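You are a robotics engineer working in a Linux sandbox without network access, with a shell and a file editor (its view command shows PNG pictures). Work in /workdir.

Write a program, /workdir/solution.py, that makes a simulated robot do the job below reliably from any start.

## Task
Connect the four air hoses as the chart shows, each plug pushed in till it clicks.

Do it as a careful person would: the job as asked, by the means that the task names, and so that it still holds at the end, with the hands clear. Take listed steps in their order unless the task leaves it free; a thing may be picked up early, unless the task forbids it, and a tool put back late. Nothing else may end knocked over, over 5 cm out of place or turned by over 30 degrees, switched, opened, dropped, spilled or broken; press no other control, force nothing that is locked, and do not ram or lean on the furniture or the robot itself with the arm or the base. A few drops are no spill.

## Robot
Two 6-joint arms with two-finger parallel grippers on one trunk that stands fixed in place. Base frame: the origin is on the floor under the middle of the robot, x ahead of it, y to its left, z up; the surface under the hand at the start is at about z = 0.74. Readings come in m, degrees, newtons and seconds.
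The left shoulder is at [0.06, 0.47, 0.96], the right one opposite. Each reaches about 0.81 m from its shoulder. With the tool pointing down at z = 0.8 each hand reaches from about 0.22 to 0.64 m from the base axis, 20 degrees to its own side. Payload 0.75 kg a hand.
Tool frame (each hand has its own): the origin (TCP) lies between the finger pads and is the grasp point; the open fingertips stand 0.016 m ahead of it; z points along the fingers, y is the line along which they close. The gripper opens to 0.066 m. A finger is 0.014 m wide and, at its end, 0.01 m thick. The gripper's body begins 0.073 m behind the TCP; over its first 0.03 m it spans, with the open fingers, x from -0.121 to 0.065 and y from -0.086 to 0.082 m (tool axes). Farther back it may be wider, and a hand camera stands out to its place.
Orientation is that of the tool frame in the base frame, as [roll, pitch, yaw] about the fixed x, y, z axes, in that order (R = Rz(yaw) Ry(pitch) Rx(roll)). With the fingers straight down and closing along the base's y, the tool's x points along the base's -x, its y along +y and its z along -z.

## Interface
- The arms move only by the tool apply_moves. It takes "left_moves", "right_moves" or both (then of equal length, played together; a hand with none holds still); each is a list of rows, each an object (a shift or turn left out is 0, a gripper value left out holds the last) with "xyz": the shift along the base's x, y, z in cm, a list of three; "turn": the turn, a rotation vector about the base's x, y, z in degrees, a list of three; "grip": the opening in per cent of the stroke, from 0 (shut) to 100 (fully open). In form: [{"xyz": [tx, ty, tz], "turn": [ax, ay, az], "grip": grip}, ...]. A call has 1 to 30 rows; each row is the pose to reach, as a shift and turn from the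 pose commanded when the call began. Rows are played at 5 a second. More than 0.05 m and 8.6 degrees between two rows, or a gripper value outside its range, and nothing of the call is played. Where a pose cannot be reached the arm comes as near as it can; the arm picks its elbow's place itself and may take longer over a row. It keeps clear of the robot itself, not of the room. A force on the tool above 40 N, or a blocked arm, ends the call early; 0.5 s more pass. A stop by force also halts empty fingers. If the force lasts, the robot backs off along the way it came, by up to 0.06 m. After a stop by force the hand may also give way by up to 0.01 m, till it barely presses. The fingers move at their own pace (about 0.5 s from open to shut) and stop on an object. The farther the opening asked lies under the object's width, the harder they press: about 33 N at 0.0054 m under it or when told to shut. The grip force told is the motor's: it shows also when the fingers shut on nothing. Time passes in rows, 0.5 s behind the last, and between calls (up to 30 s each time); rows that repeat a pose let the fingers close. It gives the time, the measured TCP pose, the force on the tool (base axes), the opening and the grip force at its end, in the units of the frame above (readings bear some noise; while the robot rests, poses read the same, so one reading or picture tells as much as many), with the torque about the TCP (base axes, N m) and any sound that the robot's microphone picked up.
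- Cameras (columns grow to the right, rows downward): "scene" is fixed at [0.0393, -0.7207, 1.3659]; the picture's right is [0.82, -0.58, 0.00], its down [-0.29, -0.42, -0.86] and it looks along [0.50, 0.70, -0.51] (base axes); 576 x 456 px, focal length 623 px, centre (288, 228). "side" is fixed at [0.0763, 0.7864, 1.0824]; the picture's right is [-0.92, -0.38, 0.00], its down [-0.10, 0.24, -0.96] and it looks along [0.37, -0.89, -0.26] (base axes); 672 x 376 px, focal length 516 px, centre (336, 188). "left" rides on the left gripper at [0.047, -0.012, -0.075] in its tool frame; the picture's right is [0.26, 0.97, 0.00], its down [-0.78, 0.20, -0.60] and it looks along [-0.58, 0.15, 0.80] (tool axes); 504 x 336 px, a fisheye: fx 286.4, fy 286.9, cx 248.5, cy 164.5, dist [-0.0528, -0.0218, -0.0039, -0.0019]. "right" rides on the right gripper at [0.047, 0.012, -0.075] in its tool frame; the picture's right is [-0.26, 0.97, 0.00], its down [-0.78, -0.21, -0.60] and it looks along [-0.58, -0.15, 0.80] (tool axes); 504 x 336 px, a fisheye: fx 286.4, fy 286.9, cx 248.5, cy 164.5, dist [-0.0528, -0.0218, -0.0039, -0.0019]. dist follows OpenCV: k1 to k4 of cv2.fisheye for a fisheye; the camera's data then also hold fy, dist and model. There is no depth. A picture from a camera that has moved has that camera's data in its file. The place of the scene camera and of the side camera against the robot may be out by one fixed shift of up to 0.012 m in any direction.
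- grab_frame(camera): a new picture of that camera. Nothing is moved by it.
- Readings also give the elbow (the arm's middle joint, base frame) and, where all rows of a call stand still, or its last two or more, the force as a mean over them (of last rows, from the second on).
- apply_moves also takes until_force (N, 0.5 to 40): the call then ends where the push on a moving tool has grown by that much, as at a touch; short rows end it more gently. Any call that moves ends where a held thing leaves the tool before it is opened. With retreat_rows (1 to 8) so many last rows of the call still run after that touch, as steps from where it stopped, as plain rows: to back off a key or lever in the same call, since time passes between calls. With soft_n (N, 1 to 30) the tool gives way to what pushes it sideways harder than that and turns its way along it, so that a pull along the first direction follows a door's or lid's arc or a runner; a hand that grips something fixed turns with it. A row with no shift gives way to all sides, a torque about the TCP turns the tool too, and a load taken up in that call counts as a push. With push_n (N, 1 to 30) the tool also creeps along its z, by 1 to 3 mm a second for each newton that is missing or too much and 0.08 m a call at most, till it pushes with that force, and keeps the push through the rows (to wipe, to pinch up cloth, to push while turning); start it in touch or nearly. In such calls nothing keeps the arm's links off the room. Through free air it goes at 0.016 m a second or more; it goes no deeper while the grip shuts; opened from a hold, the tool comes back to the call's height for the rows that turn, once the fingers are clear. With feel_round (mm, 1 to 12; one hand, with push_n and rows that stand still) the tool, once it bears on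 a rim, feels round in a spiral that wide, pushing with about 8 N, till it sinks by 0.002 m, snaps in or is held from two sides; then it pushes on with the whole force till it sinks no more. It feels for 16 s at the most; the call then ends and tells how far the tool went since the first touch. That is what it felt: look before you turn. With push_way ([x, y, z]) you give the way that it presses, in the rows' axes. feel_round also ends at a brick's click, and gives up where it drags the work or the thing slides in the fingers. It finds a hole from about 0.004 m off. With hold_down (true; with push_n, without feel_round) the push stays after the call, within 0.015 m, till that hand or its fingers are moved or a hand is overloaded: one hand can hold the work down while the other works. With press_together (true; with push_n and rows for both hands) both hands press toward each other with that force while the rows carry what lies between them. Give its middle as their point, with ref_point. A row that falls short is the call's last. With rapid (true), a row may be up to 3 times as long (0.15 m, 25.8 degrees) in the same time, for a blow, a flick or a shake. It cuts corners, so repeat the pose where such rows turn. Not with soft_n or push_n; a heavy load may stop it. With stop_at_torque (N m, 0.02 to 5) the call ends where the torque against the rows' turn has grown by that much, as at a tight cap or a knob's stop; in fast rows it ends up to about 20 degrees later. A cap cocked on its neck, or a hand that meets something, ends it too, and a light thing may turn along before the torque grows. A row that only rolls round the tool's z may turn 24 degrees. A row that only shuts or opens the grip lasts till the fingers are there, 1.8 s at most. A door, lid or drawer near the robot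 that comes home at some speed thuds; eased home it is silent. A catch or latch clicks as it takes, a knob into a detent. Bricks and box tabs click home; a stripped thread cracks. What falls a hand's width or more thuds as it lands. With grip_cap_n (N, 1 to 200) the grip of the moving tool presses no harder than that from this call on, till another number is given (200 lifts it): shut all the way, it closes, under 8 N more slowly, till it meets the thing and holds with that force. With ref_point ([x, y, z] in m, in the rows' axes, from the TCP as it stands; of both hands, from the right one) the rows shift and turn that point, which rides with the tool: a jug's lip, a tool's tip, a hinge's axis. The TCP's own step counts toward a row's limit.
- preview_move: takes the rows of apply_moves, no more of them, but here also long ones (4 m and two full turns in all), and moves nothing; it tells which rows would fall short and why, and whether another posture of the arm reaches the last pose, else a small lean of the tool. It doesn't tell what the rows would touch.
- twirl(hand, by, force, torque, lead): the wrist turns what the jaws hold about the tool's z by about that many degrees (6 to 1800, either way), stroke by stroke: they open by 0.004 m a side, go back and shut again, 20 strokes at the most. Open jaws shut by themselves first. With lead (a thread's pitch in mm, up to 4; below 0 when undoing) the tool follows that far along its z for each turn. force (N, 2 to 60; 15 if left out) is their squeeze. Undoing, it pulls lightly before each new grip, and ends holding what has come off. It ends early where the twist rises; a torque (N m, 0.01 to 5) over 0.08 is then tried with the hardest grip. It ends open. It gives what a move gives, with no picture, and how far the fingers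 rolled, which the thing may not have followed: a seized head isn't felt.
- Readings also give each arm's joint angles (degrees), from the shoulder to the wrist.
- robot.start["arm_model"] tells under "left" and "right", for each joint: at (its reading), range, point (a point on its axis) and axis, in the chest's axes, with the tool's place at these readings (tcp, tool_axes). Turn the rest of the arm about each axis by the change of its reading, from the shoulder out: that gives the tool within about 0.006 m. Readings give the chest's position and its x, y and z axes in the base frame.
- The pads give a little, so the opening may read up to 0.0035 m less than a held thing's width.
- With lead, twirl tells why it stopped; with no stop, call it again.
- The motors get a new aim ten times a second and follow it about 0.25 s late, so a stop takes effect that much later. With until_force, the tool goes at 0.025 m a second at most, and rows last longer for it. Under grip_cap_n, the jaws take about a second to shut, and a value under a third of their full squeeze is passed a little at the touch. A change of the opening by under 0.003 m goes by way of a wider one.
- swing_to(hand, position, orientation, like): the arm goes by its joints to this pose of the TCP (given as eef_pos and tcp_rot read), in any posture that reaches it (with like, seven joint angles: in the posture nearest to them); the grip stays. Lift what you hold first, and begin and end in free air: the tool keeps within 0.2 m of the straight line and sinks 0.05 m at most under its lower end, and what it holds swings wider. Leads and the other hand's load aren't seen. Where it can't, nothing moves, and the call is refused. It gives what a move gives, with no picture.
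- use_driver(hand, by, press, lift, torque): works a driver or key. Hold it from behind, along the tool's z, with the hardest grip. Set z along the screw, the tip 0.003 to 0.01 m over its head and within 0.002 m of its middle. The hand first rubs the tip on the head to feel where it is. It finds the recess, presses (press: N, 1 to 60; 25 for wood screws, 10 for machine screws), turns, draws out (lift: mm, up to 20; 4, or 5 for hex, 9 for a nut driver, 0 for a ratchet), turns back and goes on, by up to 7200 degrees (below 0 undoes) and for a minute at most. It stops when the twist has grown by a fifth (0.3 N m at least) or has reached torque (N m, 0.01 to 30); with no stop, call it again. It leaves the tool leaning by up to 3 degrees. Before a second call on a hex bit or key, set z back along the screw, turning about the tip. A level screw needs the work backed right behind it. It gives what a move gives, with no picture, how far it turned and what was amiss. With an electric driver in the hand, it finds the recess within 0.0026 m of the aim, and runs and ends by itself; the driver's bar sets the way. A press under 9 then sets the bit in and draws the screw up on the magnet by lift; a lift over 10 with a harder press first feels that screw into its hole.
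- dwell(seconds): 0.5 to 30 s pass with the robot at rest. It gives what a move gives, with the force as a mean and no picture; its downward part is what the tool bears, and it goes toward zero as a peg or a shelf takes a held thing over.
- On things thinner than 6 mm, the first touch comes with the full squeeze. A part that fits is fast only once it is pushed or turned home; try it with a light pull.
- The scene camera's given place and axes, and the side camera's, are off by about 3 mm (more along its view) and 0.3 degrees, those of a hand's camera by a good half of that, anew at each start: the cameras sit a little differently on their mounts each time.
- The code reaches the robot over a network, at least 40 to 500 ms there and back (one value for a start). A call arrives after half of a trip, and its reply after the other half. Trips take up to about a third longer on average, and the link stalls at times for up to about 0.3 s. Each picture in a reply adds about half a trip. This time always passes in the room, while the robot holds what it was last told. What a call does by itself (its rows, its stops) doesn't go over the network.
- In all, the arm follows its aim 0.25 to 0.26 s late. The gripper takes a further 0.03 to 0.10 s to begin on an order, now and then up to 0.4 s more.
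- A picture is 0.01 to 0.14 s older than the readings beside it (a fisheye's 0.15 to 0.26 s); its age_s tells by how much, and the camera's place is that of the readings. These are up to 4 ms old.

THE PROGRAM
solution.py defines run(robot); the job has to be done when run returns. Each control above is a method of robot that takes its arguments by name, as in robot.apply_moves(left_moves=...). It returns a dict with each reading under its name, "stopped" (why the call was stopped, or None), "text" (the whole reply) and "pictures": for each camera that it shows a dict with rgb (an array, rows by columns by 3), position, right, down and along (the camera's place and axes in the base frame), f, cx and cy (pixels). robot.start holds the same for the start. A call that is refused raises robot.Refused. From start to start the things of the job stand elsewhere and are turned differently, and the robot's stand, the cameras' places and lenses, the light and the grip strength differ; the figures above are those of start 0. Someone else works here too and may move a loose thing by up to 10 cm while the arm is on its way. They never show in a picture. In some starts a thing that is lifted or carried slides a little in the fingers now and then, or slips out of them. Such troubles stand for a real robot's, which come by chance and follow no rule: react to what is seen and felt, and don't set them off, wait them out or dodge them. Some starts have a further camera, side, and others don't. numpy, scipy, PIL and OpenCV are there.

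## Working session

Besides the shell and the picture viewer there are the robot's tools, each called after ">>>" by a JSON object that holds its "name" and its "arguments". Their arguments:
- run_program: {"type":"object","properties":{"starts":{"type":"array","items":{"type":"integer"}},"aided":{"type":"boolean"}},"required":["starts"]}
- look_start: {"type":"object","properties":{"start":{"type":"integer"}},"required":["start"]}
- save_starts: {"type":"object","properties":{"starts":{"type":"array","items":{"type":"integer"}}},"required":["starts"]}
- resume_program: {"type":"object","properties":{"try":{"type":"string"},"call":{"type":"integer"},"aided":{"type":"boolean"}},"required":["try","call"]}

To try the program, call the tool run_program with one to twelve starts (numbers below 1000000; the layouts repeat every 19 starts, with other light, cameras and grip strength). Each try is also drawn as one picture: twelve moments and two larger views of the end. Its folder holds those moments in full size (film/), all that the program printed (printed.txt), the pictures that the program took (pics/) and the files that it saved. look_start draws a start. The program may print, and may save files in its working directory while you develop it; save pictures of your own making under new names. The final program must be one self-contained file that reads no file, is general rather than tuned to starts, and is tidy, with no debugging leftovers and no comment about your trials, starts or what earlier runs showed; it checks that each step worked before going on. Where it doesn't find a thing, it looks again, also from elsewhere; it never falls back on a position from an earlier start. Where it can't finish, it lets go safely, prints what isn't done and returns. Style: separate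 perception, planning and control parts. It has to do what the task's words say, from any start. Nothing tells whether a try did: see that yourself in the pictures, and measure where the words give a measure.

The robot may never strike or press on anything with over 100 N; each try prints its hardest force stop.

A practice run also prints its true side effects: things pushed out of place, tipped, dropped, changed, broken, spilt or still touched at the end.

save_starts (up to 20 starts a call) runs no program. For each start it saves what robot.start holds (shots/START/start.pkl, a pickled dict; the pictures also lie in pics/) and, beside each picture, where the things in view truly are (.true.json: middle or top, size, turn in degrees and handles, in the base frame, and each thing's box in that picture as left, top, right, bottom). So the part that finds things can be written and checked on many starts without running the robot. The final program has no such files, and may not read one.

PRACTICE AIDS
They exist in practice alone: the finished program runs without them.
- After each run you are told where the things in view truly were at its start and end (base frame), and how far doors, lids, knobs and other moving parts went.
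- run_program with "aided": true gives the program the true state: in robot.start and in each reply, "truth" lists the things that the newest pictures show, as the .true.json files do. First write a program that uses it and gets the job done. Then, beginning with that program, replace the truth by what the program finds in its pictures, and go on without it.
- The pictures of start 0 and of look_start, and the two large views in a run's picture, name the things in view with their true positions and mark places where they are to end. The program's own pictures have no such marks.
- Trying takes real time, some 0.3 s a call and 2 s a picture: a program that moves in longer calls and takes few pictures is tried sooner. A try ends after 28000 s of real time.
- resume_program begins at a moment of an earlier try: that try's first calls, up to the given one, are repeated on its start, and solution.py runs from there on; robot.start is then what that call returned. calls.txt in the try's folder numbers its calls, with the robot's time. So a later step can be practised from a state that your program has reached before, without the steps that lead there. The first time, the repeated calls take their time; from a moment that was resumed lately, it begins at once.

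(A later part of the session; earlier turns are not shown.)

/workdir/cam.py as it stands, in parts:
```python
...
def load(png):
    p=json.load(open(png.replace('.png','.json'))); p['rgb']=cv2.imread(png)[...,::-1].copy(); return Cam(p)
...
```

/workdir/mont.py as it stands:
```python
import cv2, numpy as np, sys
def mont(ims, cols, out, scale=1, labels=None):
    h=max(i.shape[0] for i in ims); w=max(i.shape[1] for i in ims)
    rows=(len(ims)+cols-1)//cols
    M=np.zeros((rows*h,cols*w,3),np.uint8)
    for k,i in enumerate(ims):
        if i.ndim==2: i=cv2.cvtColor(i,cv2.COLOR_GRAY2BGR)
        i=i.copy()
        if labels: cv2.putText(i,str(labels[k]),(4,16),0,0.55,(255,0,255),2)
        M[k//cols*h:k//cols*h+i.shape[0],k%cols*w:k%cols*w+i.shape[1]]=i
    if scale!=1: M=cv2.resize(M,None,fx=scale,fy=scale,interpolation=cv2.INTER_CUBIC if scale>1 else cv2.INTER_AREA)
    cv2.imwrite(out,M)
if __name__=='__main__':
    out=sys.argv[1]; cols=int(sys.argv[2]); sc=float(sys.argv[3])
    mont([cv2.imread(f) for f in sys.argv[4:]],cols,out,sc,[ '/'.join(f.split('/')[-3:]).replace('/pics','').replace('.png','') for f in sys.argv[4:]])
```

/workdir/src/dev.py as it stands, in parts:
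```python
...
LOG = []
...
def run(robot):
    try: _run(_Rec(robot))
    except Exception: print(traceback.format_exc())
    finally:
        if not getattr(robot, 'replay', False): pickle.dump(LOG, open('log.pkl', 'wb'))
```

```bash
cd /workdir && cut -c1-215 runs/006_start1/printed.txt | head -175
```

```text
      #1 r t=2 miss [-0.88 -3.41  4.8 ] dq [-0.65 -1.05 -0.04  0.43  0.53 -1.02] lack [ 0.4   0.4   0.59 -0.71 -0.81  0.74] F [4.6 6.8 2.8] w 0.066  
      #2 l t=5 miss [-2.83  0.73 -4.92] dq [ 0.31  0.1   0.76 -0.11 -0.25 -0.25] lack [-0.06  0.55 -0.21 -0.17 -0.03  0.53] F [-1.2 -1.2  4.2] w 0.0658  
    #3 locate left [ 0.06  0.    0.04 -0.   -0.09  0.  ] (0.5034 0.0949 0.7800) yaw -0.2 pitch 0.0 [-0.09  0.29  0.18  2.65  0.16 -0.  ] [-0.02  0.02  0.01]
    #3 plugs 
      #4 l t=8 miss [1.57 2.27 3.25] dq [-0.38 -0.57  0.09 -0.06  0.03 -0.22] lack [-0.08 -0.15 -0.29 -0.1  -0.06  0.11] F [ 5.1 -8.  -1.7] w 0.0658  
    #5 locate left [-0.08  0.24 -0.4   0.13 -0.11 -0.03] (0.5032 0.0895 0.7798) yaw -1.1 pitch 0.0 [-0.48  0.45 -0.45  3.57 -0.22 -1.59] [-0.07  0.3  -0.25]
    #5 plugs r 0.457 0.229 -90 l0.9; g 0.467 -0.098 91 l0.4
      #6 l t=11 miss [-0.69  0.16 -1.14] dq [ 0.25  0.13  0.24 -0.62 -0.02  0.89] lack [-0.04  0.81 -1.38  0.51  0.46 -0.21] F [-5.2  6.6  1.6] w 0.0658  
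    #7 locate left [-0.35 -0.03 -0.4   0.06  0.19 -0.06] (0.5015 0.0904 0.7799) yaw -1.0 pitch 0.0 [-0.45  0.17 -0.19  3.58 -0.09 -1.44] [-0.59  0.03 -0.82]
    #7 plugs r 0.455 0.229 -90 l1.9
      #8 l t=16 miss [ 0.4   0.09 -1.02] dq [-0.73  0.4  -0.65  3.92  1.39 -4.13] lack [ 0.47 -0.64  0.19 -3.08 -1.43  3.62] F [ 7.1 -6.4 -6. ] w 0.0658  
    #9 locate left [-0.55 -0.45 -0.03 -0.    0.08 -0.26] (0.5006 0.0902 0.7796) yaw -1.0 pitch 0.0 [-0.47  0.14  0.08  3.64 -0.53 -1.32] [-0.86  0.61 -1.42]
    #9 plugs y 0.416 0.034 85 l0.5; g 0.465 -0.099 87 l0.6; g 0.408 -0.095 84 l0.2; b 0.282 0.158 -69 l0.5
      #10 l t=18 miss [-0.12  2.33 -0.2 ] dq [ 0.05 -0.13 -0.04 -1.84  0.07  2.25] lack [ 0.42 -0.51 -0.88 -1.24 -0.66  1.6 ] F [ 0.7 -2.2 -5.8] w 0.0658  
    #11 locate left [-0.5   0.44 -0.01  0.06  0.02 -0.11] (0.4999 0.0909 0.7796) yaw -0.9 pitch 0.0 [-0.42  0.05  0.21  3.75 -0.49 -1.23] [-0.85  0.59 -1.41]
    #11 plugs r 0.397 0.230 -90 l0.5; r 0.453 0.230 -89 l2.5; y 0.416 0.035 87 l0.8; y 0.359 0.041 85 l0.3
      #12 l t=22 miss [-2.92 -7.47  1.14] dq [ 0.71 -0.07  0.59 -3.73 -1.83  3.26] lack [-0.07  0.69 -1.47  1.72  0.34 -1.66] F [-4.9  5.6  4.6] w 0.0658  
    #13 locate left [-0.06  0.18 -0.03 -0.    0.    0.1 ] (0.4999 0.0909 0.7796) yaw -0.9 pitch 0.0 [-0.43  0.04  0.2   3.75 -0.49 -1.27] [-0.88  0.51 -1.35]
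    #13 plugs r 0.453 0.230 -91 l2.5; r 0.397 0.230 -91 l1.5
      #14 l t=25 miss [-1.96  3.46 -0.25] dq [-0.48 -0.33  0.16  2.34  0.08 -2.68] lack [ 0.21 -0.14 -0.36 -0.62  0.54  0.8 ] F [ 7.6 -3.8 -5.4] w 0.0658  
    #15 locate left [ 0.1   0.25 -0.72  0.15  0.29  0.05] (0.4999 0.0909 0.7796) yaw -0.9 pitch 0.0 [-0.42  0.03  0.22  3.75 -0.5  -1.22] [-0.87  0.53 -1.35]
    #15 plugs r 0.453 0.231 -88 l2.5
      #16 l t=28 miss [ 0.21 -4.05  5.76] dq [ 0.41 -0.13 -0.94  0.19  0.29  0.7 ] lack [-0.01 -0.01 -0.64  0.03  0.24  0.1 ] F [ 1.6 -1.2 -4.6] w 0.0658  
      #17 r t=30 miss [-3.67  4.09 -3.38] dq [ 0.69  0.31  0.33 -0.42 -0.59  0.08] lack [ 0.02  1.08 -0.85 -0.29 -0.22  0.91] F [-3.  -8.3 -0.5] w 0.066  
    #18 locate right [ 0.09 -0.02 -0.02 -0.02 -0.05 -0.02] (0.5041 0.0960 0.7796) yaw -0.2 pitch 0.0 [-0.77 -0.75  0.89  2.51 -0.73  0.48] [-0.21  0.01  0.07]
    #18 plugs 
      #19 r t=33 miss [-1.57 -1.77 -4.29] dq [ 0.02 -0.14  1.04 -0.08 -0.78  0.9 ] lack [-0.2   1.21 -1.89  0.36  0.56 -0.21] F [-3.9 -9.4  0.9] w 0.066  
    #20 locate right [ 0.37 -0.1   0.15 -0.04 -0.16 -0.07] (0.5054 0.0976 0.7796) yaw -0.0 pitch 0.0 [-1.06 -0.62  0.74  2.63 -1.07 -0.03] [-0.35  0.1   0.12]
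    #20 plugs r 0.453 0.231 -88 l2.1; g 0.474 -0.092 87 l1.6; g 0.418 -0.090 86 l0.8
      #21 r t=36 miss [ 0.01 -1.34 -1.61] dq [ 0.09 -0.04  0.56 -0.51 -0.25  0.6 ] lack [-0.29  1.25 -2.45  0.86  1.12 -0.31] F [ -6.6 -13.5   1.5] w 0.066  
    #22 locate right [ 0.39 -0.11  0.09  0.    0.05 -0.14] (0.5069 0.0996 0.7797) yaw 0.2 pitch 0.0 [-1.02 -0.28  0.14  2.79 -0.96 -0.47] [-1.17  0.31  1.84]
    #22 plugs g 0.476 -0.090 90 l2.5; g 0.420 -0.088 86 l1.8
      #23 r t=41 miss [ -2.36  -3.68 -11.3 ] dq [-0.59  1.26 -0.72  3.49  1.67 -3.13] lack [ 0.3  -0.95 -0.08 -2.62 -0.93  2.49] F [ 7.2 12.  -3.6] w 0.066  
    #24 locate right [ 0.62 -0.37 -0.02 -0.07  0.1  -0.22] (0.5071 0.1003 0.7799) yaw 0.2 pitch 0.0 [-0.95 -0.47  0.43  2.62 -0.92 -0.31] [ 0.12 -0.53  2.02]
    #24 plugs r 0.453 0.231 -88 l1.7; r 0.397 0.230 -91 l1.7; y 0.425 0.043 86 l1.8; y 0.368 0.047 86 l0.8; g 0.477 -0.089 87 l2.0
      #25 r t=44 miss [ 0.73 -1.97  0.48] dq [-0.04 -0.32  0.53 -0.62 -0.57  0.5 ] lack [ 0.34 -0.63 -0.61 -2.01 -0.36  2.22] F [ 7.9  9.6 -4.8] w 0.066  
    #26 locate right [ 0.44 -0.48  0.82  0.06 -0.01 -0.17] (0.5069 0.1005 0.7803) yaw 0.2 pitch 0.0 [-0.85 -0.44  0.28  2.54 -0.74 -0.23] [-0.09 -0.91  2.23]
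    #26 plugs r 0.397 0.230 -91 l1.6; y 0.425 0.045 87 l2.3; y 0.368 0.048 86 l1.1; g 0.420 -0.086 88 l2.0; g 0.477 -0.089 89 l2.5; b 0.282 0.158 -69 l0.6
      #27 r t=47 miss [3.47 5.93 9.24] dq [ 0.33 -0.35 -0.44 -2.38 -0.62  1.96] lack [ 0.22  0.94 -1.66 -0.04  0.93  0.26] F [-5.  -9.5  2.1] w 0.066  
    #28 locate right [ 0.24 -0.49  0.19 -0.01 -0.18 -0.  ] (0.5067 0.1003 0.7802) yaw 0.1 pitch 0.0 [-0.81 -0.5   0.34  2.51 -0.76 -0.15] [-0.08 -1.3   2.36]
    #28 plugs g 0.476 -0.090 88 l2.5; g 0.420 -0.087 87 l2.5
      #29 r t=49 miss [-0.83 -3.57 -3.1 ] dq [-0.32 -0.03  0.59  0.3  -0.39 -0.44] lack [ 0.34 -0.35 -0.9  -0.33  1.32  0.47] F [ 7.4  9.3 -5.7] w 0.066  
    #30 locate right [-0.18 -0.33  0.66  0.    0.07 -0.05] (0.5065 0.1007 0.7805) yaw 0.1 pitch 0.0 [-0.78 -0.47  0.25  2.53 -0.71 -0.13] [ 0.08 -1.37  2.28]
    #30 plugs g 0.476 -0.089 90 l2.5
      #31 r t=52 miss [-1.49  4.63  6.14] dq [ 0.5   0.32 -1.61 -0.05  1.13  0.27] lack [ 0.04 -0.68 -0.47  0.03  0.19  0.2 ] F [ 1.3  1.6 -5.5] w 0.066  
    #32 locate right [-0.3   0.6  -0.66  0.08  0.1   0.03] (0.5064 0.1007 0.7804) yaw 0.1 pitch 0.0 [-0.75 -0.46  0.26  2.48 -0.72 -0.05] [ 0.03 -1.28  2.19]
    #32 plugs r 0.458 0.239 -89 l2.1; r 0.402 0.238 -92 l2.1; y 0.367 0.048 86 l2.1; y 0.424 0.045 86 l2.5; g 0.475 -0.088 87 l2.5; g 0.419 -0.086 87 l2.5
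    #33 locate left [-0.15 -0.55 -0.44 -0.08  0.09 -0.01] (0.5064 0.1006 0.7804) yaw 0.1 pitch 0.0 [-1.59 -0.16  0.39  3.7  -0.49 -1.37] [-0.4   0.78 -1.64]
    #33 plugs r 0.458 0.238 -89 l2.5; r 0.402 0.237 -89 l2.5; y 0.368 0.046 87 l2.3; y 0.424 0.043 86 l2.4; g 0.419 -0.086 87 l2.1; g 0.475 -0.088 87 l2.0; b 0.338 0.186 -67 l0.5
      #34 r t=56 miss [-0.23  0.59  5.53] dq [-0.26 -0.77 -0.38  0.53  0.13 -0.14] lack [ 0.1   0.1   0.61 -0.5  -0.44  0.35] F [4.9 6.7 2.3] w 0.066  
    #35 locate right [-0.53  0.83  0.52  0.08  0.03  0.06] (0.5063 0.1006 0.7804) yaw 0.1 pitch 0.0 [-0.73 -0.48  0.31  2.45 -0.74  0.  ] [-0.01 -1.27  2.24]
    #35 plugs y 0.424 0.045 84 l2.1; y 0.367 0.048 83 l2.1; g 0.420 -0.085 88 l2.5; g 0.476 -0.087 87 l2.2
      #36 r t=59 miss [-0.17 -0.83 -3.92] dq [ 0.25  0.65 -0.1  -0.53  0.44  0.49] lack [ 0.05  0.63 -0.11  0.03 -0.35  0.11] F [-3.3 -7.4 -3.3] w 0.066  
    #37 locate right [ 0.38 -0.59 -0.58 -0.05  0.05 -0.07] (0.5064 0.1007 0.7804) yaw 0.1 pitch 0.0 [-0.75 -0.46  0.26  2.45 -0.73 -0.04] [-0.   -1.31  2.22]
    #37 plugs r 0.403 0.236 -90 l2.1; y 0.369 0.047 83 l2.0; g 0.476 -0.089 89 l2.5; g 0.420 -0.086 87 l2.5; b 0.340 0.187 -65 l1.3; b 0.289 0.164 -66 l1.4
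STEP ('green', '(0.4763 -0.0892 0.7480) yaw 89.3 pitch 0.7', 'port', 7, 'right cost 2.8 crowd 0.0 open 0.024 sq 1 z[ 0.23  0.37 -0.9 ]', False)
      #38 r t=66 miss [-4.08 -5.81 -3.89] dq [-0.68  0.09  0.29  1.43  1.7  -1.61] lack [ 0.53  0.54  0.39 -1.41 -2.45  1.5 ] F [0.1 0.2 4.6] w 0.0403  
    #39 locate right [ 0.78 -0.11  0.21 -0.07 -0.15 -0.14] (0.5066 0.1010 0.7806) yaw 0.1 pitch 0.0 [-0.75 -0.43  0.19  2.44 -0.67 -0.07] [ 0.09 -1.44  2.19]
    #39 plugs g 0.476 -0.087 88 l2.4
      #40 r t=68 miss [-1.66  1.32  0.73] dq [ 0.01 -0.1   0.06  1.13  0.22 -1.35] lack [ 0.72  0.64 -0.37 -2.76 -2.67  3.07] F [-7.1 -5.9  4.1] w 0.0311  
    #41 locate right [ 0.17 -0.08  0.29 -0.11 -0.11  0.02] (0.5067 0.1013 0.7807) yaw 0.1 pitch 0.0 [-0.74 -0.38  0.13  2.44 -0.64 -0.07] [ 0.16 -1.43  2.18]
    #41 plugs g 0.475 -0.089 87 l2.3
      #42 r t=70 miss [ 0.48 -0.12  0.52] dq [-0.   -0.09  0.13 -0.08 -0.27  0.07] lack [ 0.72  0.73 -0.5  -2.67 -2.41  3.  ] F [-6.3 -5.5  3.8] w 0.0311  
      #43 r t=72 miss [-0.15  0.07  1.3 ] dq [ 0.06 -0.19  0.06 -0.36  0.06  0.85] lack [ 0.66  0.91 -0.56 -1.84 -1.89  2.22] F [-9.3 -8.5  5.9] w 0.0309  
      #44 r t=73 miss [0.02 0.02 1.11] dq [-0.06 -0.09 -0.12  0.13  0.37  0.43] lack [ 0.52  1.01 -0.44 -1.97 -2.2   2.01] F [-10.   -9.    7.5] w 0.031  
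      #45 grip 0 0.016 F [-5.  -3.7  6.6] (0.4723 -0.0944 0.7625) yaw -88.1 pitch -21.7
      #46 r t=76 miss [ -3.34  -2.82 -10.77] dq [ 0.03  1.05  0.   -0.33  0.28  0.25] lack [ 0.47 -1.41  0.35 -2.34 -2.17  2.61] F [ 5.5  4.7 -7.2] w 0.016  
setback: the green plug isn't between the fingers
      #48 grip 0.026 0.0263 F [ 9.5  7.4 -5.1] (0.4697 -0.0973 0.7837) yaw -88.5 pitch -20.9
      #49 r t=79 miss [2.08 1.9  3.02] dq [-0.07 -0.06 -0.4   0.46  0.02 -0.37] lack [ 0.59 -1.35  0.76 -2.8  -2.18  2.87] F [ 7.8  7.7 -5.8] w 0.0263  
      #50 r t=83 miss [5.58 4.69 5.77] dq [ 0.6  -0.88  0.75 -2.39 -2.66  2.29] lack [ 0.19 -0.47 -0.9  -0.41  0.48  0.57] F [ 3.1  3.  -4.5] w 0.066  
    #51 locate right [ 0.64 -0.1   0.19  0.11 -0.01 -0.11] (0.5067 0.1013 0.7807) yaw 0.1 pitch 0.0 [-0.74 -0.37  0.12  2.45 -0.63 -0.09] [ 0.17 -1.45  2.16]
    #51 plugs r 0.461 0.241 -92 l0.6; r 0.404 0.239 -91 l0.6; y 0.425 0.045 85 l2.5; g 0.474 -0.088 88 l2.5; g 0.421 -0.085 87 l2.5
    #52 locate left [ 0.37 -0.22 -0.39 -0.1   0.07  0.06] (0.5067 0.1012 0.7806) yaw 0.1 pitch 0.0 [-1.65 -0.2   0.42  3.68 -0.48 -1.39] [-0.34  0.89 -1.75]
    #52 plugs r 0.459 0.238 -89 l1.6; r 0.403 0.237 -88 l1.6; y 0.425 0.042 87 l2.4; y 0.369 0.046 87 l2.3; g 0.474 -0.088 88 l2.1; g 0.421 -0.085 87 l2.0; b 0.339 0.186 -67 l1.8
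      #53 r t=87 miss [-1.33 -1.53  4.63] dq [-0.18 -0.6  -0.41  0.27  0.86 -0.22] lack [ 0.18  0.13  0.64 -0.46 -0.38  0.57] F [5.5 5.7 1.8] w 0.066  
    #54 locate right [-0.29  0.47  0.32  0.05  0.02  0.03] (0.5066 0.1013 0.7807) yaw 0.1 pitch 0.0 [-0.73 -0.38  0.13  2.44 -0.64 -0.08] [ 0.15 -1.47  2.17]
    #54 plugs y 0.368 0.049 85 l2.1; y 0.424 0.046 84 l2.1; g 0.420 -0.084 88 l2.4; g 0.474 -0.087 88 l2.1
      #55 r t=90 miss [ 0.5   1.66 -3.92] dq [ 0.47  0.61 -0.03 -0.82 -0.32  0.82] lack [-0.09  1.01 -0.58  0.36 -0.06 -0.02] F [-3.5 -8.  -4. ] w 0.066  
    #56 locate right [ 0.27 -0.15 -0.27 -0.05  0.01 -0.  ] (0.5067 0.1013 0.7807) yaw 0.1 pitch 0.0 [-0.73 -0.38  0.12  2.44 -0.64 -0.09] [ 0.15 -1.49  2.19]
    #56 plugs r 0.403 0.238 -90 l2.1; y 0.369 0.048 85 l2.0; g 0.474 -0.088 89 l2.5; g 0.421 -0.086 86 l2.5; b 0.340 0.187 -66 l2.3; b 0.289 0.165 -65 l2.2
STEP ('red', '(0.4587 0.2384 0.7479) yaw -88.6 pitch -0.1', 'port', 1, 'left cost 3.6 crowd 0.0 open 0.031 sq 0 z[ 0.33 -0.46 -0.82]', '(0.4000 0.1784 0.7480) yaw -88.6 pitch 0.0')
      #57 r t=95 miss [ 0.23 -0.26  2.93] dq [-0.5  -0.23 -0.41  0.62  0.35 -0.86] lack [ 0.21 -0.06  1.07 -0.73 -1.09  0.61] F [4.3 5.  2.8] w 0.066  
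      #58 l t=100 miss [-5.96  1.73 -4.39] dq [-0.61  0.47 -0.14 -3.47  1.88  3.1 ] lack [ 0.4   0.54  0.44  3.5  -1.86 -3.  ] F [0.4 0.2 2.6] w 0.0403  
    #59 locate left [-1.16 -0.7   0.33 -0.01  0.1  -0.29] (0.5067 0.1011 0.7806) yaw 0.1 pitch 0.0 [-1.68 -0.16  0.4   3.7  -0.53 -1.38] [-0.46  0.86 -1.84]
    #59 plugs r 0.458 0.238 -90 l2.4; r 0.401 0.237 -89 l2.0; y 0.423 0.040 85 l1.6; g 0.472 -0.093 88 l1.5; g 0.418 -0.090 86 l1.5
      #60 l t=103 miss [ 0.33  1.57 -0.25] dq [-0.06 -0.06 -0.11 -1.52 -0.27  1.44] lack [ 0.66  0.6  -0.44  5.02 -1.59 -4.44] F [-4.6  3.   5.3] w 0.0309  
    #61 locate left [-0.69 -0.25  0.48 -0.05  0.03 -0.14] (0.5068 0.1011 0.7805) yaw 0.1 pitch 0.0 [-1.68 -0.13  0.38  3.7  -0.55 -1.37] [-0.45  0.81 -1.82]
    #61 plugs r 0.458 0.239 -89 l2.2; g 0.472 -0.097 88 l1.5; g 0.418 -0.089 87 l1.5
      #62 l t=105 miss [ 0.08  0.65 -0.44] dq [ 0.13 -0.03 -0.06 -0.91 -0.47  0.99] lack [ 0.54  0.63 -0.38  5.93 -1.13 -5.43] F [-2.8  2.9  3.3] w 0.0309  
      #63 l t=106 miss [-0.65 -2.13  1.  ] dq [ 0.14 -0.06 -0.04 -0.04  0.33 -0.04] lack [ 0.42  0.69 -0.33  5.97 -0.89 -5.39] F [-6.2  2.   4.8] w 0.0309  
      #64 l t=108 miss [-0.56 -2.12  0.79] dq [ 0.16 -0.03 -0.08 -0.18  0.25  0.28] lack [ 0.17  0.73 -0.29  6.11 -1.38 -5.71] F [-7.2  1.9  5.1] w 0.0311  
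      #65 l t=109 miss [-0.98 -1.58  0.43] dq [ 0.27 -0.1   0.19  1.06 -0.09  0.33] lack [-0.1   0.79  0.37  4.92 -1.29 -5.72] F [ 3.2 -2.6  2.4] w 0.0299  
      #66 grip 0 0.0164 F [ 1.9 -2.1  3.7] (0.4504 0.2483 0.7626) yaw 80.7 pitch -26.0
      #67 l t=112 miss [-0.7   2.5  -5.16] dq [-0.41  0.73  0.06  1.02  0.25 -1.52] lack [ 0.34 -1.    0.28  3.67 -1.14 -3.36] F [ 7.3 -3.3 -8.3] w 0.0164  
    #68 locate left [-0.47 -0.12  0.1   0.02  0.02 -0.09] (0.5068 0.1011 0.7805) yaw 0.1 pitch 0.0 [-1.68 -0.12  0.38  3.7  -0.55 -1.36] [-0.43  0.77 -1.82]
    #68 held (-0.0015 0.0009 0.0191) yaw 179.2 pitch 30.2 expected (-0.0001 0.0000 0.0176) yaw 180.0 pitch 28.6 w 0.0164
  PICKED left cost 3.6 crowd 0.0 open 0.031 sq 0 z[ 0.33 -0.46 -0.82] (0.4576 0.2391 0.7493) yaw -88.9 pitch -0.6
  LAY (0.4000 0.1791 0.7480) yaw -88.9 pitch 0.0
      #69 l t=114 miss [ 0.62 -2.24  1.32] dq [-0.05  0.08 -0.23  1.07  0.55 -1.13] lack [ 0.39 -1.09 -0.16  2.6  -1.69 -2.23] F [ 0.  -1.4 -6.5] w 0.0164  
      #70 l t=116 miss [ 0.94 -4.05  2.53] dq [ 0.1  -0.19  0.34  2.5  -0.62 -2.38] lack [ 0.44  0.35 -0.5   0.1  -1.07  0.15] F [-7.8  4.7  1.7] w 0.0164  
      #71 l t=117 miss [3.06 0.41 1.33] dq [-0.51  0.13 -0.29  0.88  0.4  -0.89] lack [ 0.34  0.22 -0.2   0.06 -1.88  0.2 ] F [-2.9  2.7  4.4] w 0.0164  
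      #72 l t=118 miss [-0.14  1.06  0.16] dq [ 0.05 -0.16  0.08 -0.74 -0.16  0.91] lack [ 0.49  0.38  0.13  0.81 -1.72 -0.71] F [-0.8  0.5  6.5] w 0.0164  
      #73 l t=120 miss [ 1.64 -1.16  1.41] dq [ 0.11 -0.1  -0.24 -0.23 -0.14  0.3 ] lack [ 0.18  0.48 -0.26  1.04 -1.58 -1.01] F [-5.9  2.   5.4] w 0.0164  
      #74 grip 0.026 0.0262 F [-3.8  2.6  5. ] (0.4018 0.1885 0.7657) yaw 90.5 pitch -30.4
      #75 l t=122 miss [-0.11  0.43 -0.13] dq [-0.2   0.15 -0.18 -0.04  0.51 -0.29] lack [ 0.38 -1.11  0.36  0.24 -1.58  0.11] F [ 7.5 -3.5 -6.9] w 0.0262  
      #76 l t=127 miss [-4.68 -7.3  -2.35] dq [ 0.82 -0.32  1.01  0.19 -2.3   0.19] lack [-0.18 -0.78 -1.14  0.05  0.72 -0.08] F [ 1.3 -2.9 -4.8] w 0.066  
    #77 locate left [ 0.86 -0.53  0.45 -0.23 -0.09  0.14] (0.5067 0.1010 0.7804) yaw 0.2 pitch 0.0 [-1.66 -0.11  0.38  3.73 -0.54 -1.35] [-0.49  0.79 -1.87]
    #77 plugs r 0.402 0.236 -78 l1.7; r 0.399 0.178 -107 l2.5; y 0.370 0.046 86 l2.5; y 0.426 0.042 87 l2.5; g 0.476 -0.091 89 l2.5; g 0.422 -0.089 87 l2.5; b 0.340 0.187 -67 l2.5
    #78 locate right [-0.44  0.9   0.65  0.09  0.    0.06] (0.5067 0.1010 0.7804) yaw 0.2 pitch 0.0 [-0.75 -0.4   0.18  2.42 -0.66 -0.09] [ 0.03 -1.62  2.29]
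    #78 plugs y 0.424 0.046 84 l2.1; y 0.370 0.046 86 l2.1; g 0.474 -0.087 88 l2.0; g 0.420 -0.084 88 l2.4
      #79 l t=131 miss [-2.02 -1.77  5.32] dq [ 0.14 -0.57 -0.56  0.6   0.56 -0.68] lack [-0.53 -0.22  0.22  0.29  0.16 -0.18] F [ 4.7 -6.5  1.1] w 0.066  
    #80 locate left [-0.15 -0.12 -0.53 -0.04  0.09  0.01] (0.5067 0.1010 0.7804) yaw 0.2 pitch 0.0 [-1.65 -0.1   0.37  3.72 -0.54 -1.35] [-0.47  0.82 -1.89]
    #80 plugs r 0.397 0.176 -108 l2.5; r 0.402 0.235 -76 l1.8; y 0.425 0.043 86 l2.4; y 0.369 0.047 86 l2.4; g 0.421 -0.087 86 l2.1; g 0.474 -0.089 91 l2.0; b 0.339 0.186 -66 l2.5
      #81 l t=133 miss [ 1.7   1.19 -3.97] dq [-0.2   0.35  0.3  -0.19 -0.25  0.21] lack [-0.08  0.65 -1.05  0.48  0.42  0.19] F [-3.6  9.2 -2.9] w 0.066  
    #82 locate left [ 0.7  -0.76  0.09 -0.18 -0.01  0.03] (0.5066 0.1010 0.7803) yaw 0.2 pitch 0.0 [-1.64 -0.1   0.39  3.72 -0.54 -1.31] [-0.49  0.79 -1.92]
    #82 plugs r 0.398 0.178 -109 l2.5; r 0.402 0.236 -76 l1.7; y 0.425 0.043 85 l2.0; b 0.289 0.164 -68 l2.5; b 0.340 0.186 -67 l2.5
STEP ('red', '(0.3985 0.1779 0.7479) yaw -108.8 pitch -0.3', 'port', 5, 'left cost 0.0 crowd 0.0 open 0.031 sq 1 z[-0.15 -0.44 -0.88]', False)
      #83 l t=142 miss [-1.4   2.8  -1.09] dq [-0.6   0.63 -0.62 -0.01  1.77  0.16] lack [ 0.21  0.02  0.62  0.48 -2.1  -0.49] F [-0.1  0.1  4.1] w 0.04  
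    #84 locate left [ 0.52  0.05  0.51 -0.15 -0.02  0.06] (0.5068 0.1008 0.7801) yaw 0.2 pitch 0.0 [-1.63 -0.07  0.35  3.71 -0.54 -1.31] [-0.49  0.69 -1.76]
    #84 plugs r 0.396 0.176 -103 l2.1; y 0.367 0.044 86 l1.8; y 0.424 0.041 86 l1.6; g 0.420 -0.089 86 l1.5; b 0.339 0.186 -67 l2.0
      #85 l t=145 miss [0.01 0.4  0.83] dq [ 0.03 -0.19  0.06 -0.31 -0.03  0.56] lack [ 0.38  0.21  0.56  0.79 -2.08 -0.61] F [ 2.  -0.3  3.4] w 0.0308  
    #86 locate left [ 0.3  -0.17  0.29 -0.01  0.01  0.02] (0.5069 0.1007 0.7801) yaw 0.2 pitch 0.0 [-1.63 -0.05  0.33  3.7  -0.53 -1.31] [-0.49  0.66 -1.73]
    #86 plugs r 0.397 0.176 -103 l1.9; y 0.424 0.039 86 l1.5; y 0.367 0.044 86 l1.7; g 0.420 -0.093 86 l1.5; b 0.339 0.185 -68 l2.0
      #87 l t=148 miss [ 4.24 -1.04  1.54] dq [-0.2   0.03 -0.37  0.51 -0.22 -0.89] lack [ 0.58  0.17 -0.29  0.28 -1.86 -0.08] F [-5.8  4.2  4.8] w 0.0308  
      #88 l t=149 miss [-1.17  0.55 -0.85] dq [ 0.19 -0.09  0.25 -0.41 -0.34  0.41] lack [ 0.39  0.27  0.31  0.39 -1.54 -0.27] F [-0.4  0.9  3.3] w 0.0308  
      #89 grip 0 0.0155 F [ 0.6 -0.1  3.5] (0.3968 0.1825 0.7568) yaw 76.4 pitch -27.7
      #90 l t=152 miss [-1.88 -0.05 -4.07] dq [-0.04  0.66 -0.08  0.46  0.23 -0.57] lack [ 0.47 -1.44  0.36 -0.07 -1.47  0.3 ] F [ 7.2 -4.  -7.8] w 0.0155  
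    #91 locate left [ 0.02 -0.08  0.41 -0.11  0.06 -0.05] (0.5069 0.1006 0.7800) yaw 0.1 pitch 0.0 [-1.62 -0.03  0.31  3.69 -0.53 -1.31] [-0.47  0.67 -1.72]
    #91 held (-0.0015 0.0008 0.0068) yaw -179.2 pitch 36.3 expected (-0.0023 0.0000 0.0095) yaw 180.0 pitch 35.7 w 0.0155
  PICKED left cost 0.0 crowd 0.0 open 0.031 sq 1 z[-0.11 -0.46 -0.88] (0.3968 0.1759 0.7499) yaw -103.4 pitch -8.1
      #92 l t=154 miss [ 0.68 -1.34  0.97] dq [-0.02  0.14 -0.39  0.19  0.37 -0.11] lack [ 0.48 -1.58  0.09 -0.26 -1.84  0.41] F [ 0.9 -0.1 -7.3] w 0.0155  
      #93 l t=159 miss [-6.34 -5.09 -3.22] dq [ 0.45 -0.63  1.93 -0.6  -2.83  0.64] lack [-0.06  0.79 -1.3   0.34  0.71 -0.23] F [ 0.1 -1.8  4.2] w 0.0155  
      #94 l t=161 miss [ 0.33  2.8  -1.94] dq [-0.05  0.09  0.36 -0.56  0.11  0.58] lack [-0.21  0.7  -2.09  0.9   0.6  -0.8 ] F [-5.8  9.7  5. ] w 0.0155  
      #95 l t=162 miss [-0.07 -0.88 -0.2 ] dq [-0.07  0.11 -0.38  0.77  0.08 -0.62] lack [-0.14  0.59 -1.71  0.53  0.56 -0.65] F [-5.7 12.2  3.1] w 0.0155  
      #96 l t=163 miss [ 0.83 -0.4   0.71] dq [-0.1  -0.07 -0.02  0.07 -0.22 -0.13] lack [ 0.17 -1.14 -1.25  0.24  0.86 -0.29] F [  5.9 -10.9  -7.2] w 0.0155  
      #97 l t=164 miss [ 0.15 -0.52  0.48] dq [ 0.06  0.01 -0.04 -0.24  0.01  0.33] lack [ 0.11  0.58 -1.24  0.55  0.85 -0.75] F [ 1.5 -1.   1.8] w 0.0155  
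    #98 locate left [-0.24 -0.41  0.56 -0.03 -0.08  0.13] (0.5071 0.1005 0.7798) yaw 0.1 pitch 0.0 [-1.65  0.05  0.26  3.71 -0.52 -1.37] [-0.37  0.81 -1.64]
    #98 held (-0.0017 0.0012 0.0077) yaw -178.6 pitch 34.4 expected (-0.0015 0.0000 0.0068) yaw 180.0 pitch 36.3 w 0.0155
   align 0.044 shift [-0.09 -0.44  0.58] tip miss [0.92 0.29 0.04]
      #99 l t=166 miss [-0.5   1.47  0.18] dq [ 0.01 -0.32  0.71 -0.51 -0.33  0.44] lack [-0.15  0.9  -2.42  1.03  1.18 -1.09] F [-7.1 11.6  3. ] w 0.0155  
      #100 l t=167 miss [-0.51  0.04 -0.19] dq [-0.03 -0.17  0.34  0.07 -0.38 -0.1 ] lack [-0.1   1.07 -2.77  0.97  1.56 -0.99] F [-6.9 10.8  3.3] w 0.0155  
    #101 locate left [ 0.03 -0.06  0.57 -0.04 -0.05  0.02] (0.5072 0.1004 0.7797) yaw 0.1 pitch 0.0 [-1.65  0.1   0.22  3.72 -0.52 -1.39] [-0.34  0.91 -1.66]
    #101 held (-0.0017 0.0012 0.0074) yaw -178.7 pitch 34.6 expected (-0.0017 0.0000 0.0077) yaw 180.0 pitch 34.4 w 0.0155
   align 0.026000000000000002 shift [ 0.05 -0.07  0.61] tip miss [-0.93 -0.38 -0.3 ]
      #102 l t=169 miss [ 0.7   0.79 -0.63] dq [-0.13  0.1  -0.15  0.22  0.1  -0.01] lack [-0.02  0.97 -2.62  0.65  1.46 -0.97] F [-6.5 11.1  2.9] w 0.0155  
      #103 l t=170 miss [-1.49 -1.09 -1.52] dq [ 0.2   0.12  0.11 -0.23 -0.17 -0.02] lack [-0.02 -1.   -1.86  0.82  1.   -0.97] F [  6.8 -12.   -7.8] w 0.0155  
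      #104 l t=171 miss [ 1.05 -0.26  1.26] dq [-0.09  0.01 -0.33  0.27  0.19 -0.32] lack [-0.12 -1.02 -2.29  0.77  1.27 -0.66] F [ 0.4 -1.2 -6.2] w 0.0155  
      #105 l t=172 miss [ 0.87 -1.61  2.44] dq [ 0.09 -0.01 -0.35 -0.22  0.17  0.37] lack [-0.01 -0.99 -1.5   0.77  0.83 -0.97] F [ 6.5 -8.9 -4.8] w 0.0155  
      #106 l t=173 miss [-1.52 -0.02 -0.79] dq [-0.01 -0.1   0.19  0.55 -0.13 -0.8 ] lack [-0.2  -0.9  -1.69  0.44  0.95 -0.4 ] F [ 4.4 -5.9 -5.5] w 0.0155  
      #107 l t=174 miss [ 0.97  1.32 -0.65] dq [-0.06  0.06  0.14 -0.48 -0.03  0.57] lack [-0.15  0.88 -2.43  0.7   1.3  -0.74] F [-6.8 10.8  3. ] w 0.0155  
    #108 locate left [ 0.03  0.25  0.37  0.02 -0.01  0.05] (0.5072 0.1004 0.7797) yaw 0.1 pitch 0.0 [-1.64  0.11  0.22  3.72 -0.52 -1.38] [-0.34  0.94 -1.68]
    #108 held (-0.0016 0.0012 0.0069) yaw -179.0 pitch 34.9 expected (-0.0017 0.0000 0.0074) yaw 180.0 pitch 34.6 w 0.0155
   align 0.018000000000000002 shift [0.08 0.23 0.34] tip miss [ 0.41  1.13 -0.1 ]
      #109 l t=176 miss [ 0.08  0.35 -0.5 ] dq [-0.05  0.08 -0.13  0.24  0.12 -0.48] lack [-0.11 -1.09 -1.57  0.45  0.83 -0.48] F [  8.9 -14.   -5.8] w 0.0155  
   push 14.0 tip [-14.7    0.33   0.07] F [-7.5 11.4  3.4] None []
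   push 11.0 tip [-13.36  -0.98   0.19] F [-9.1 13.4  3.2] None []
   push 8.0 tip [-13.08  -1.18   0.23] F [-13.1  16.2   6.5] None []
   push 5.0 tip [-7.32 -0.54  0.8 ] F [-11.8  15.4   6.6] None []
   push 2.0 tip [-6.37 -0.56  0.72] F [-12.7  13.5   7.7] None []
   push -1.0 tip [-5.52 -0.64  0.3 ] F [-17.6  19.9   9.6] None []
   push -4.0 tip [-5.03 -0.98 -0.05] F [-20.3  22.6   9.5] None []
   push -7.0 tip [-3.   -1.15 -1.27] F [-21.2  22.5  10.4] None []
   push -10.0 tip [-0.69 -0.98 -1.14] F [-23.5  24.4  11.3] None ['heard: snap']
    #119 locate left [0.22 0.15 0.18 0.05 0.03 0.05] (0.5071 0.1004 0.7797) yaw 0.1 pitch 0.0 [-1.63  0.12  0.22  3.73 -0.53 -1.37] [-0.33  0.96 -1.71]
    #119 held (-0.0017 0.0013 0.0064) yaw 179.4 pitch 31.3 expected (-0.0016 0.0000 0.0069) yaw 180.0 pitch 34.9 w 0.0156
   end tip [-0.96 -0.3   1.  ]
      #120 l t=187 miss [ 0.11  0.02 -0.15] dq [-0.04  0.03 -0.08  0.16  0.02 -0.16] lack [-1.15  1.21 -2.99  0.32  0.06 -2.13] F [-22.3  22.7  11.4] w 0.0156  
      #121 grip 0.026 0.0252 F [-12.   13.6   5.4] (0.4929 0.0302 0.7837) yaw -179.2 pitch -34.4
      #122 l t=190 miss [0.72 0.19 0.49] dq [-0.02  0.17 -0.44  0.09  0.46 -0.01] lack [ 0.02 -1.26 -1.13  0.83  0.84 -0.25] F [  9.6 -15.2  -6.3] w 0.0257  
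      #123 l t=193 miss [-0.78 -2.77 13.47] dq [ 0.04 -1.33 -1.36  0.69  0.82 -0.38] lack [-0.23  0.07  0.23  0.14  0.02 -0.1 ] F [ 5.7 -6.4  0.9] w 0.0656  
```

View /workdir/runs/006_start1/film.png

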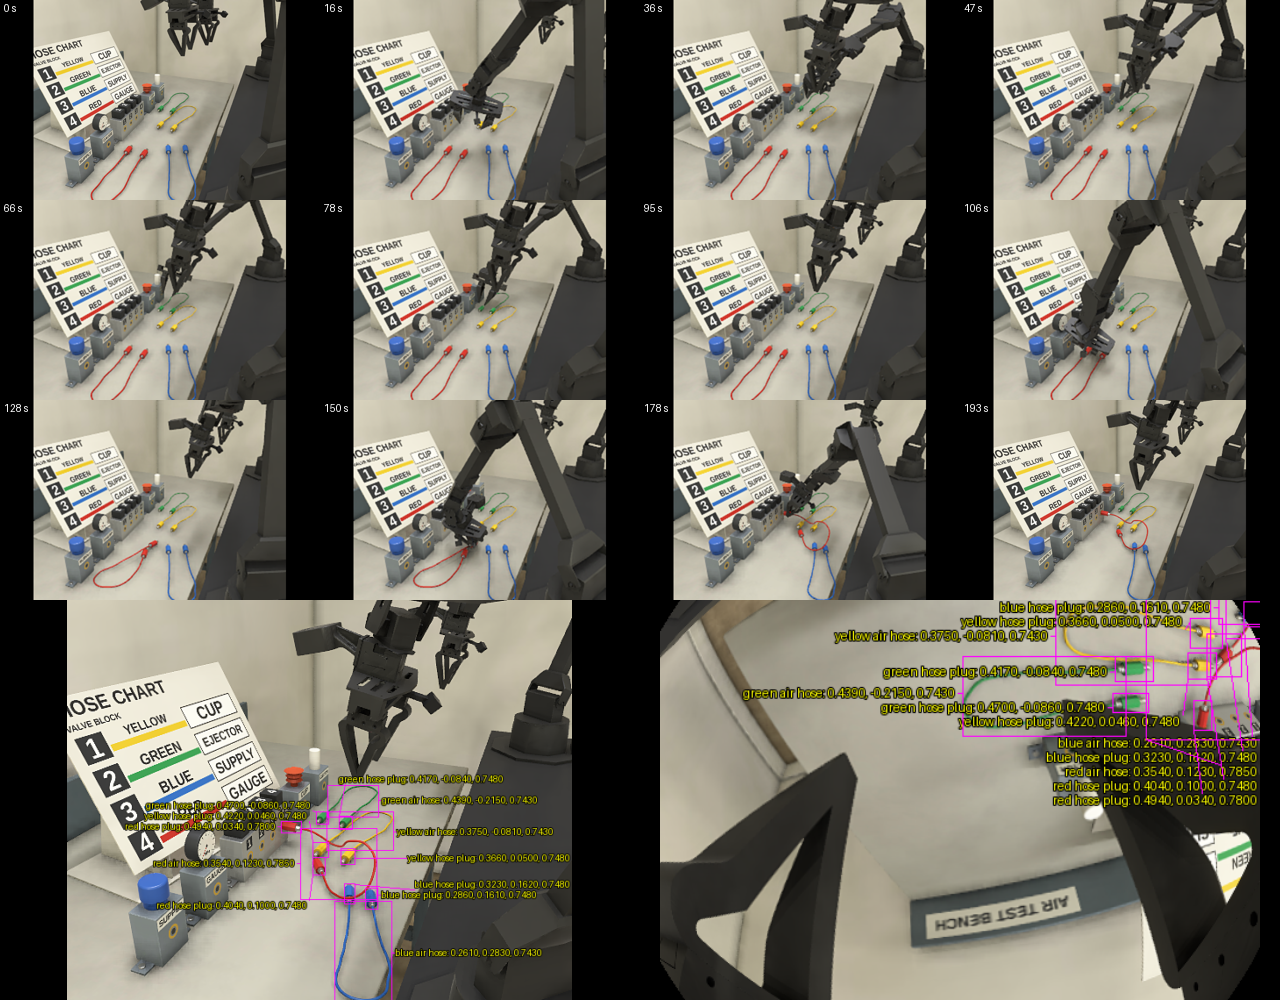

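```bash
cd /workdir && ls runs/006_start1/pics | grep png | tr '\n' ' '; python3 mont.py v/a.png 3 1.1 runs/006_start1/pics/0{39,41,47}_right.png runs/006_start1/pics/{059,061,068,084,086,091,098,108,119}_left.png; python3 - <<'EOF'
import pickle
L=pickle.load(open('/workdir/runs/006_start1/log.pkl','rb'))
print(L[118][2]['text']); print({k:v for k,v in L[118][2].items() if k not in('text',)}.keys()); print(L[118][2].get('heard'))
EOF
```

```text
000_left.png 000_right.png 000_scene.png 000_side.png 003_left.png 006_left.png 008_left.png 011_left.png 013_left.png 016_left.png 018_left.png 022_right.png 024_right.png 027_right.png 030_right.png 032_right.png 035_right.png 037_right.png 040_right.png 041_left.png 043_right.png 046_right.png 049_right.png 051_right.png 058_right.png 064_right.png 065_left.png 067_right.png 070_right.png 075_left.png 077_left.png 085_left.png 096_left.png 097_right.png 100_left.png 102_left.png 105_left.png 107_left.png 113_left.png 121_left.png 124_left.png 132_left.png 144_left.png [ WARN:0@0.016] global loadsave.cpp:275 findDecoder imread_('runs/006_start1/pics/039_right.png'): can't open/read file: check file path/integrity
[ WARN:0@0.017] global loadsave.cpp:275 findDecoder imread_('runs/006_start1/pics/041_right.png'): can't open/read file: check file path/integrity
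[ WARN:0@0.017] global loadsave.cpp:275 findDecoder imread_('runs/006_start1/pics/047_right.png'): can't open/read file: check file path/integrity
[ WARN:0@0.017] global loadsave.cpp:275 findDecoder imread_('runs/006_start1/pics/059_left.png'): can't open/read file: check file path/integrity
[ WARN:0@0.017] global loadsave.cpp:275 findDecoder imread_('runs/006_start1/pics/061_left.png'): can't open/read file: check file path/integrity
[ WARN:0@0.017] global loadsave.cpp:275 findDecoder imread_('runs/006_start1/pics/068_left.png'): can't open/read file: check file path/integrity
[ WARN:0@0.017] global loadsave.cpp:275 findDecoder imread_('runs/006_start1/pics/084_left.png'): can't open/read file: check file path/integrity
[ WARN:0@0.017] global loadsave.cpp:275 findDecoder imread_('runs/006_start1/pics/086_left.png'): can't open/read file: check file path/integrity
[ WARN:0@0.017] global loadsave.cpp:275 findDecoder imread_('runs/006_start1/pics/091_left.png'): can't open/read file: check file path/integrity
[ WARN:0@0.017] global loadsave.cpp:275 findDecoder imread_('runs/006_start1/pics/098_left.png'): can't open/read file: check file path/integrity
[ WARN:0@0.017] global loadsave.cpp:275 findDecoder imread_('runs/006_start1/pics/108_left.png'): can't open/read file: check file path/integrity
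[ WARN:0@0.017] global loadsave.cpp:275 findDecoder imread_('runs/006_start1/pics/119_left.png'): can't open/read file: check file path/integrity
Traceback (most recent call last):
  File "/workdir/mont.py", line 15, in <module>
    mont([cv2.imread(f) for f in sys.argv[4:]],cols,out,sc,[ '/'.join(f.split('/')[-3:]).replace('/pics','').replace('.png','') for f in sys.argv[4:]])
    ~~~~^^^^^^^^^^^^^^^^^^^^^^^^^^^^^^^^^^^^^^^^^^^^^^^^^^^^^^^^^^^^^^^^^^^^^^^^^^^^^^^^^^^^^^^^^^^^^^^^^^^^^^^^^^^^^^^^^^^^^^^^^^^^^^^^^^^^^^^^^^^^^^^
  File "/workdir/mont.py", line 3, in mont
    h=max(i.shape[0] for i in ims); w=max(i.shape[1] for i in ims)
  File "/workdir/mont.py", line 3, in <genexpr>
    h=max(i.shape[0] for i in ims); w=max(i.shape[1] for i in ims)
          ^^^^^^^
AttributeError: 'NoneType' object has no attribute 'shape'
Traceback (most recent call last):
  File "<stdin>", line 2, in <module>
FileNotFoundError: [Errno 2] No such file or directory: '/workdir/runs/006_start1/log.pkl'
```

View /workdir/v/a.png

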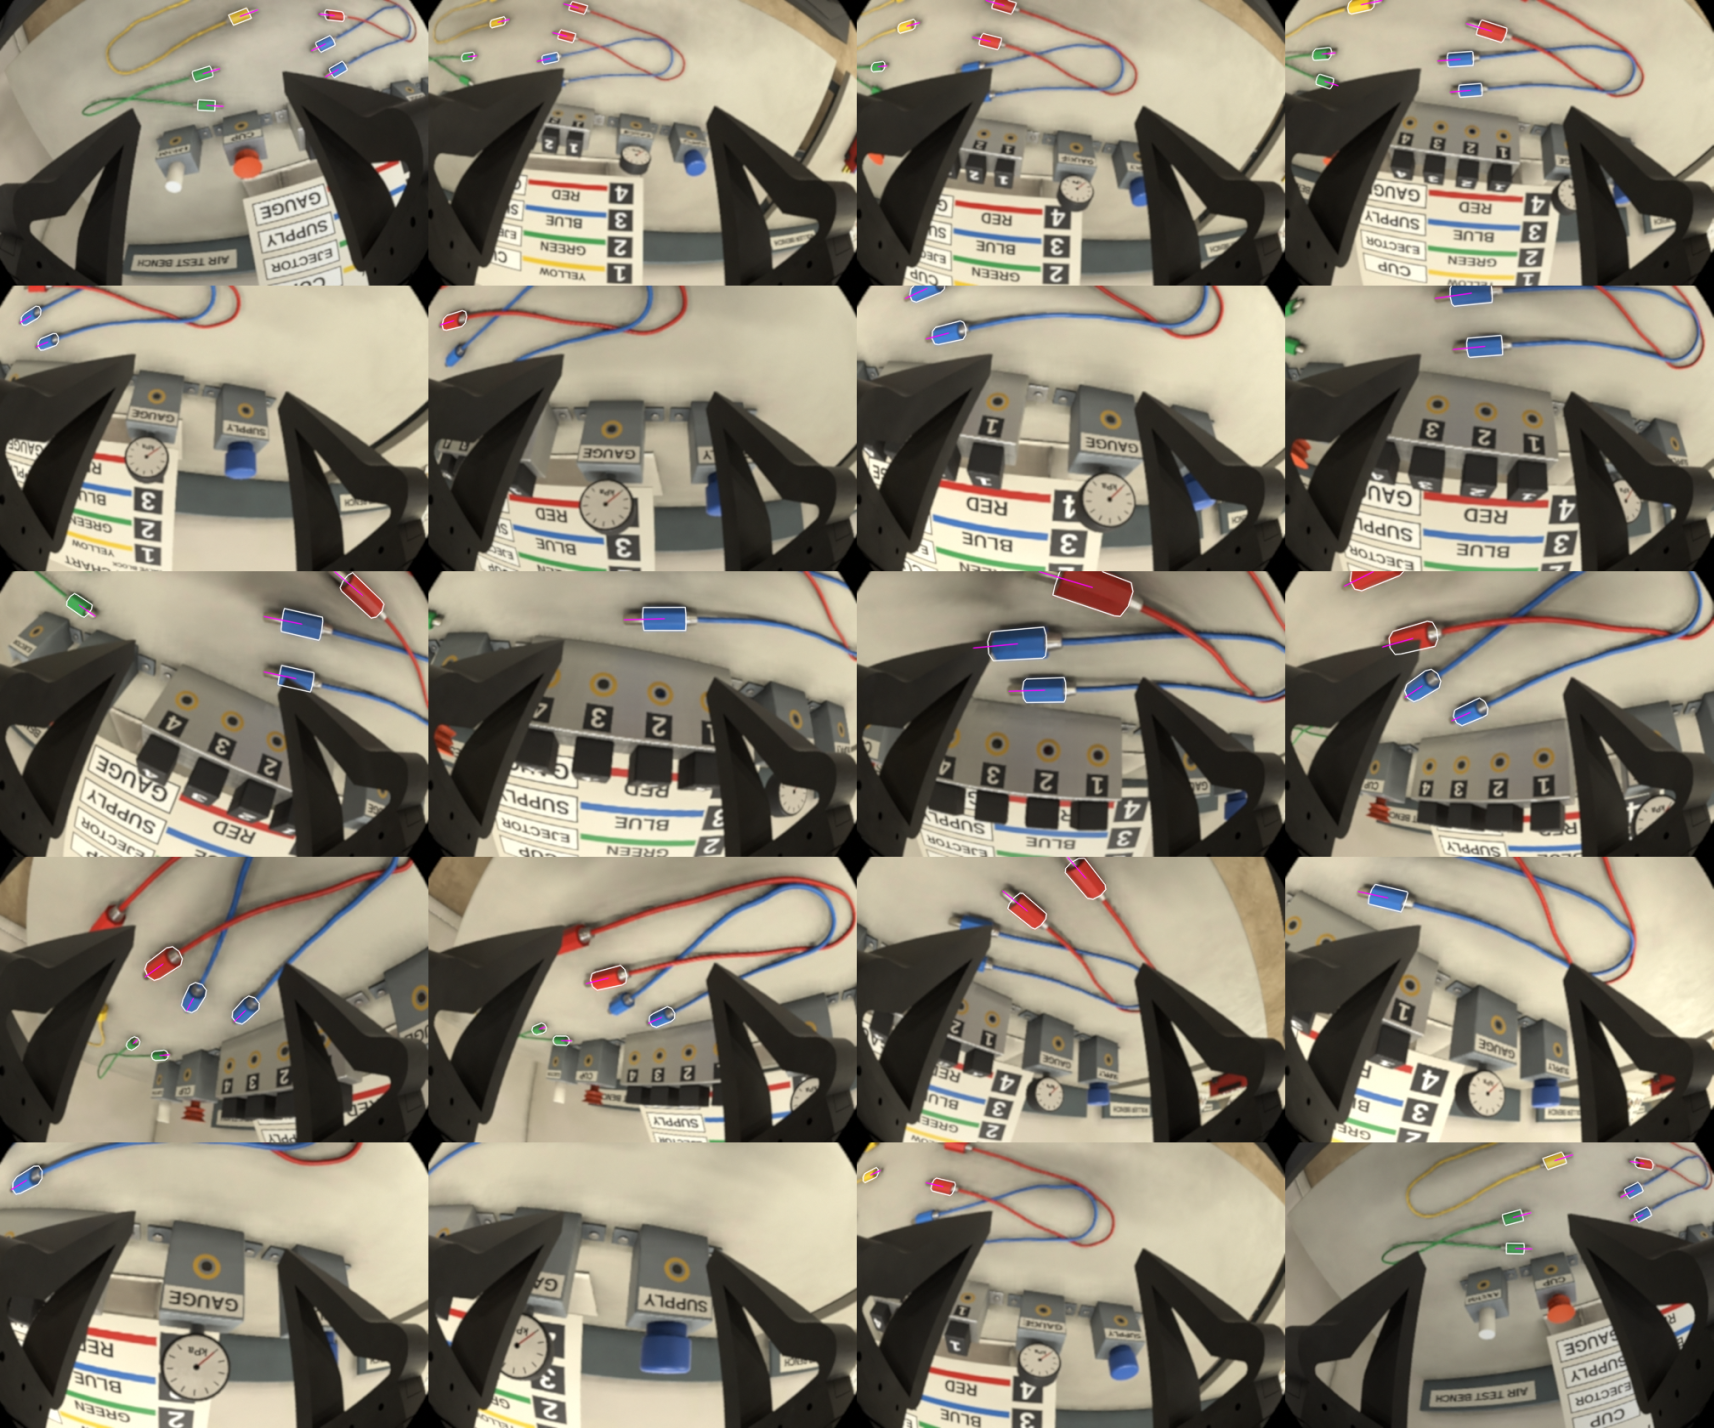

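```bash
cd /workdir && python3 - <<'EOF'
s=open('src/dev.py').read()
s=s.replace("pickle.dump(LOG, open('log.pkl', 'wb'))","pickle.dump([(k, a, dict(r, pictures={c: {n: v for n, v in p.items() if n != 'rgb'} for c, p in r['pictures'].items()})) for k, a, r in LOG], open('log.pkl', 'wb'))")
open('src/dev.py','w').write(s)
EOF
ls -la runs/006_start1; tail -5 runs/006_start1/calls.txt | cut -c1-300; cd runs/006_start1/pics; python3 /workdir/mont.py /workdir/v/a.png 3 1.1 0{49,51,58}_right.png {075,077,085,105,107,113,121,132,144}_left.png
```

```text
total 1516
drwxr-xr-x 4 agent agent    4096 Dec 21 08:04 .
drwxr-xr-x 9 agent agent    4096 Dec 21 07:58 ..
-rw-r--r-- 1 agent agent    2743 Jan  1  1970 calls.txt
drwxr-xr-x 2 agent agent    4096 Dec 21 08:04 film
-rw-r--r-- 1 agent agent 1426943 Jan  1  1970 film.png
drwxr-xr-x 2 agent agent    4096 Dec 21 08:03 pics
-rw-r--r-- 1 agent agent   23000 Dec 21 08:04 printed.txt
-rw-r--r-- 1 agent agent   72762 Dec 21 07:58 solution.py
119 185.6 s grab_frame
120 187.0 s apply_moves
121 188.2 s apply_moves
122 189.9 s apply_moves
123 193.0 s apply_moves
```

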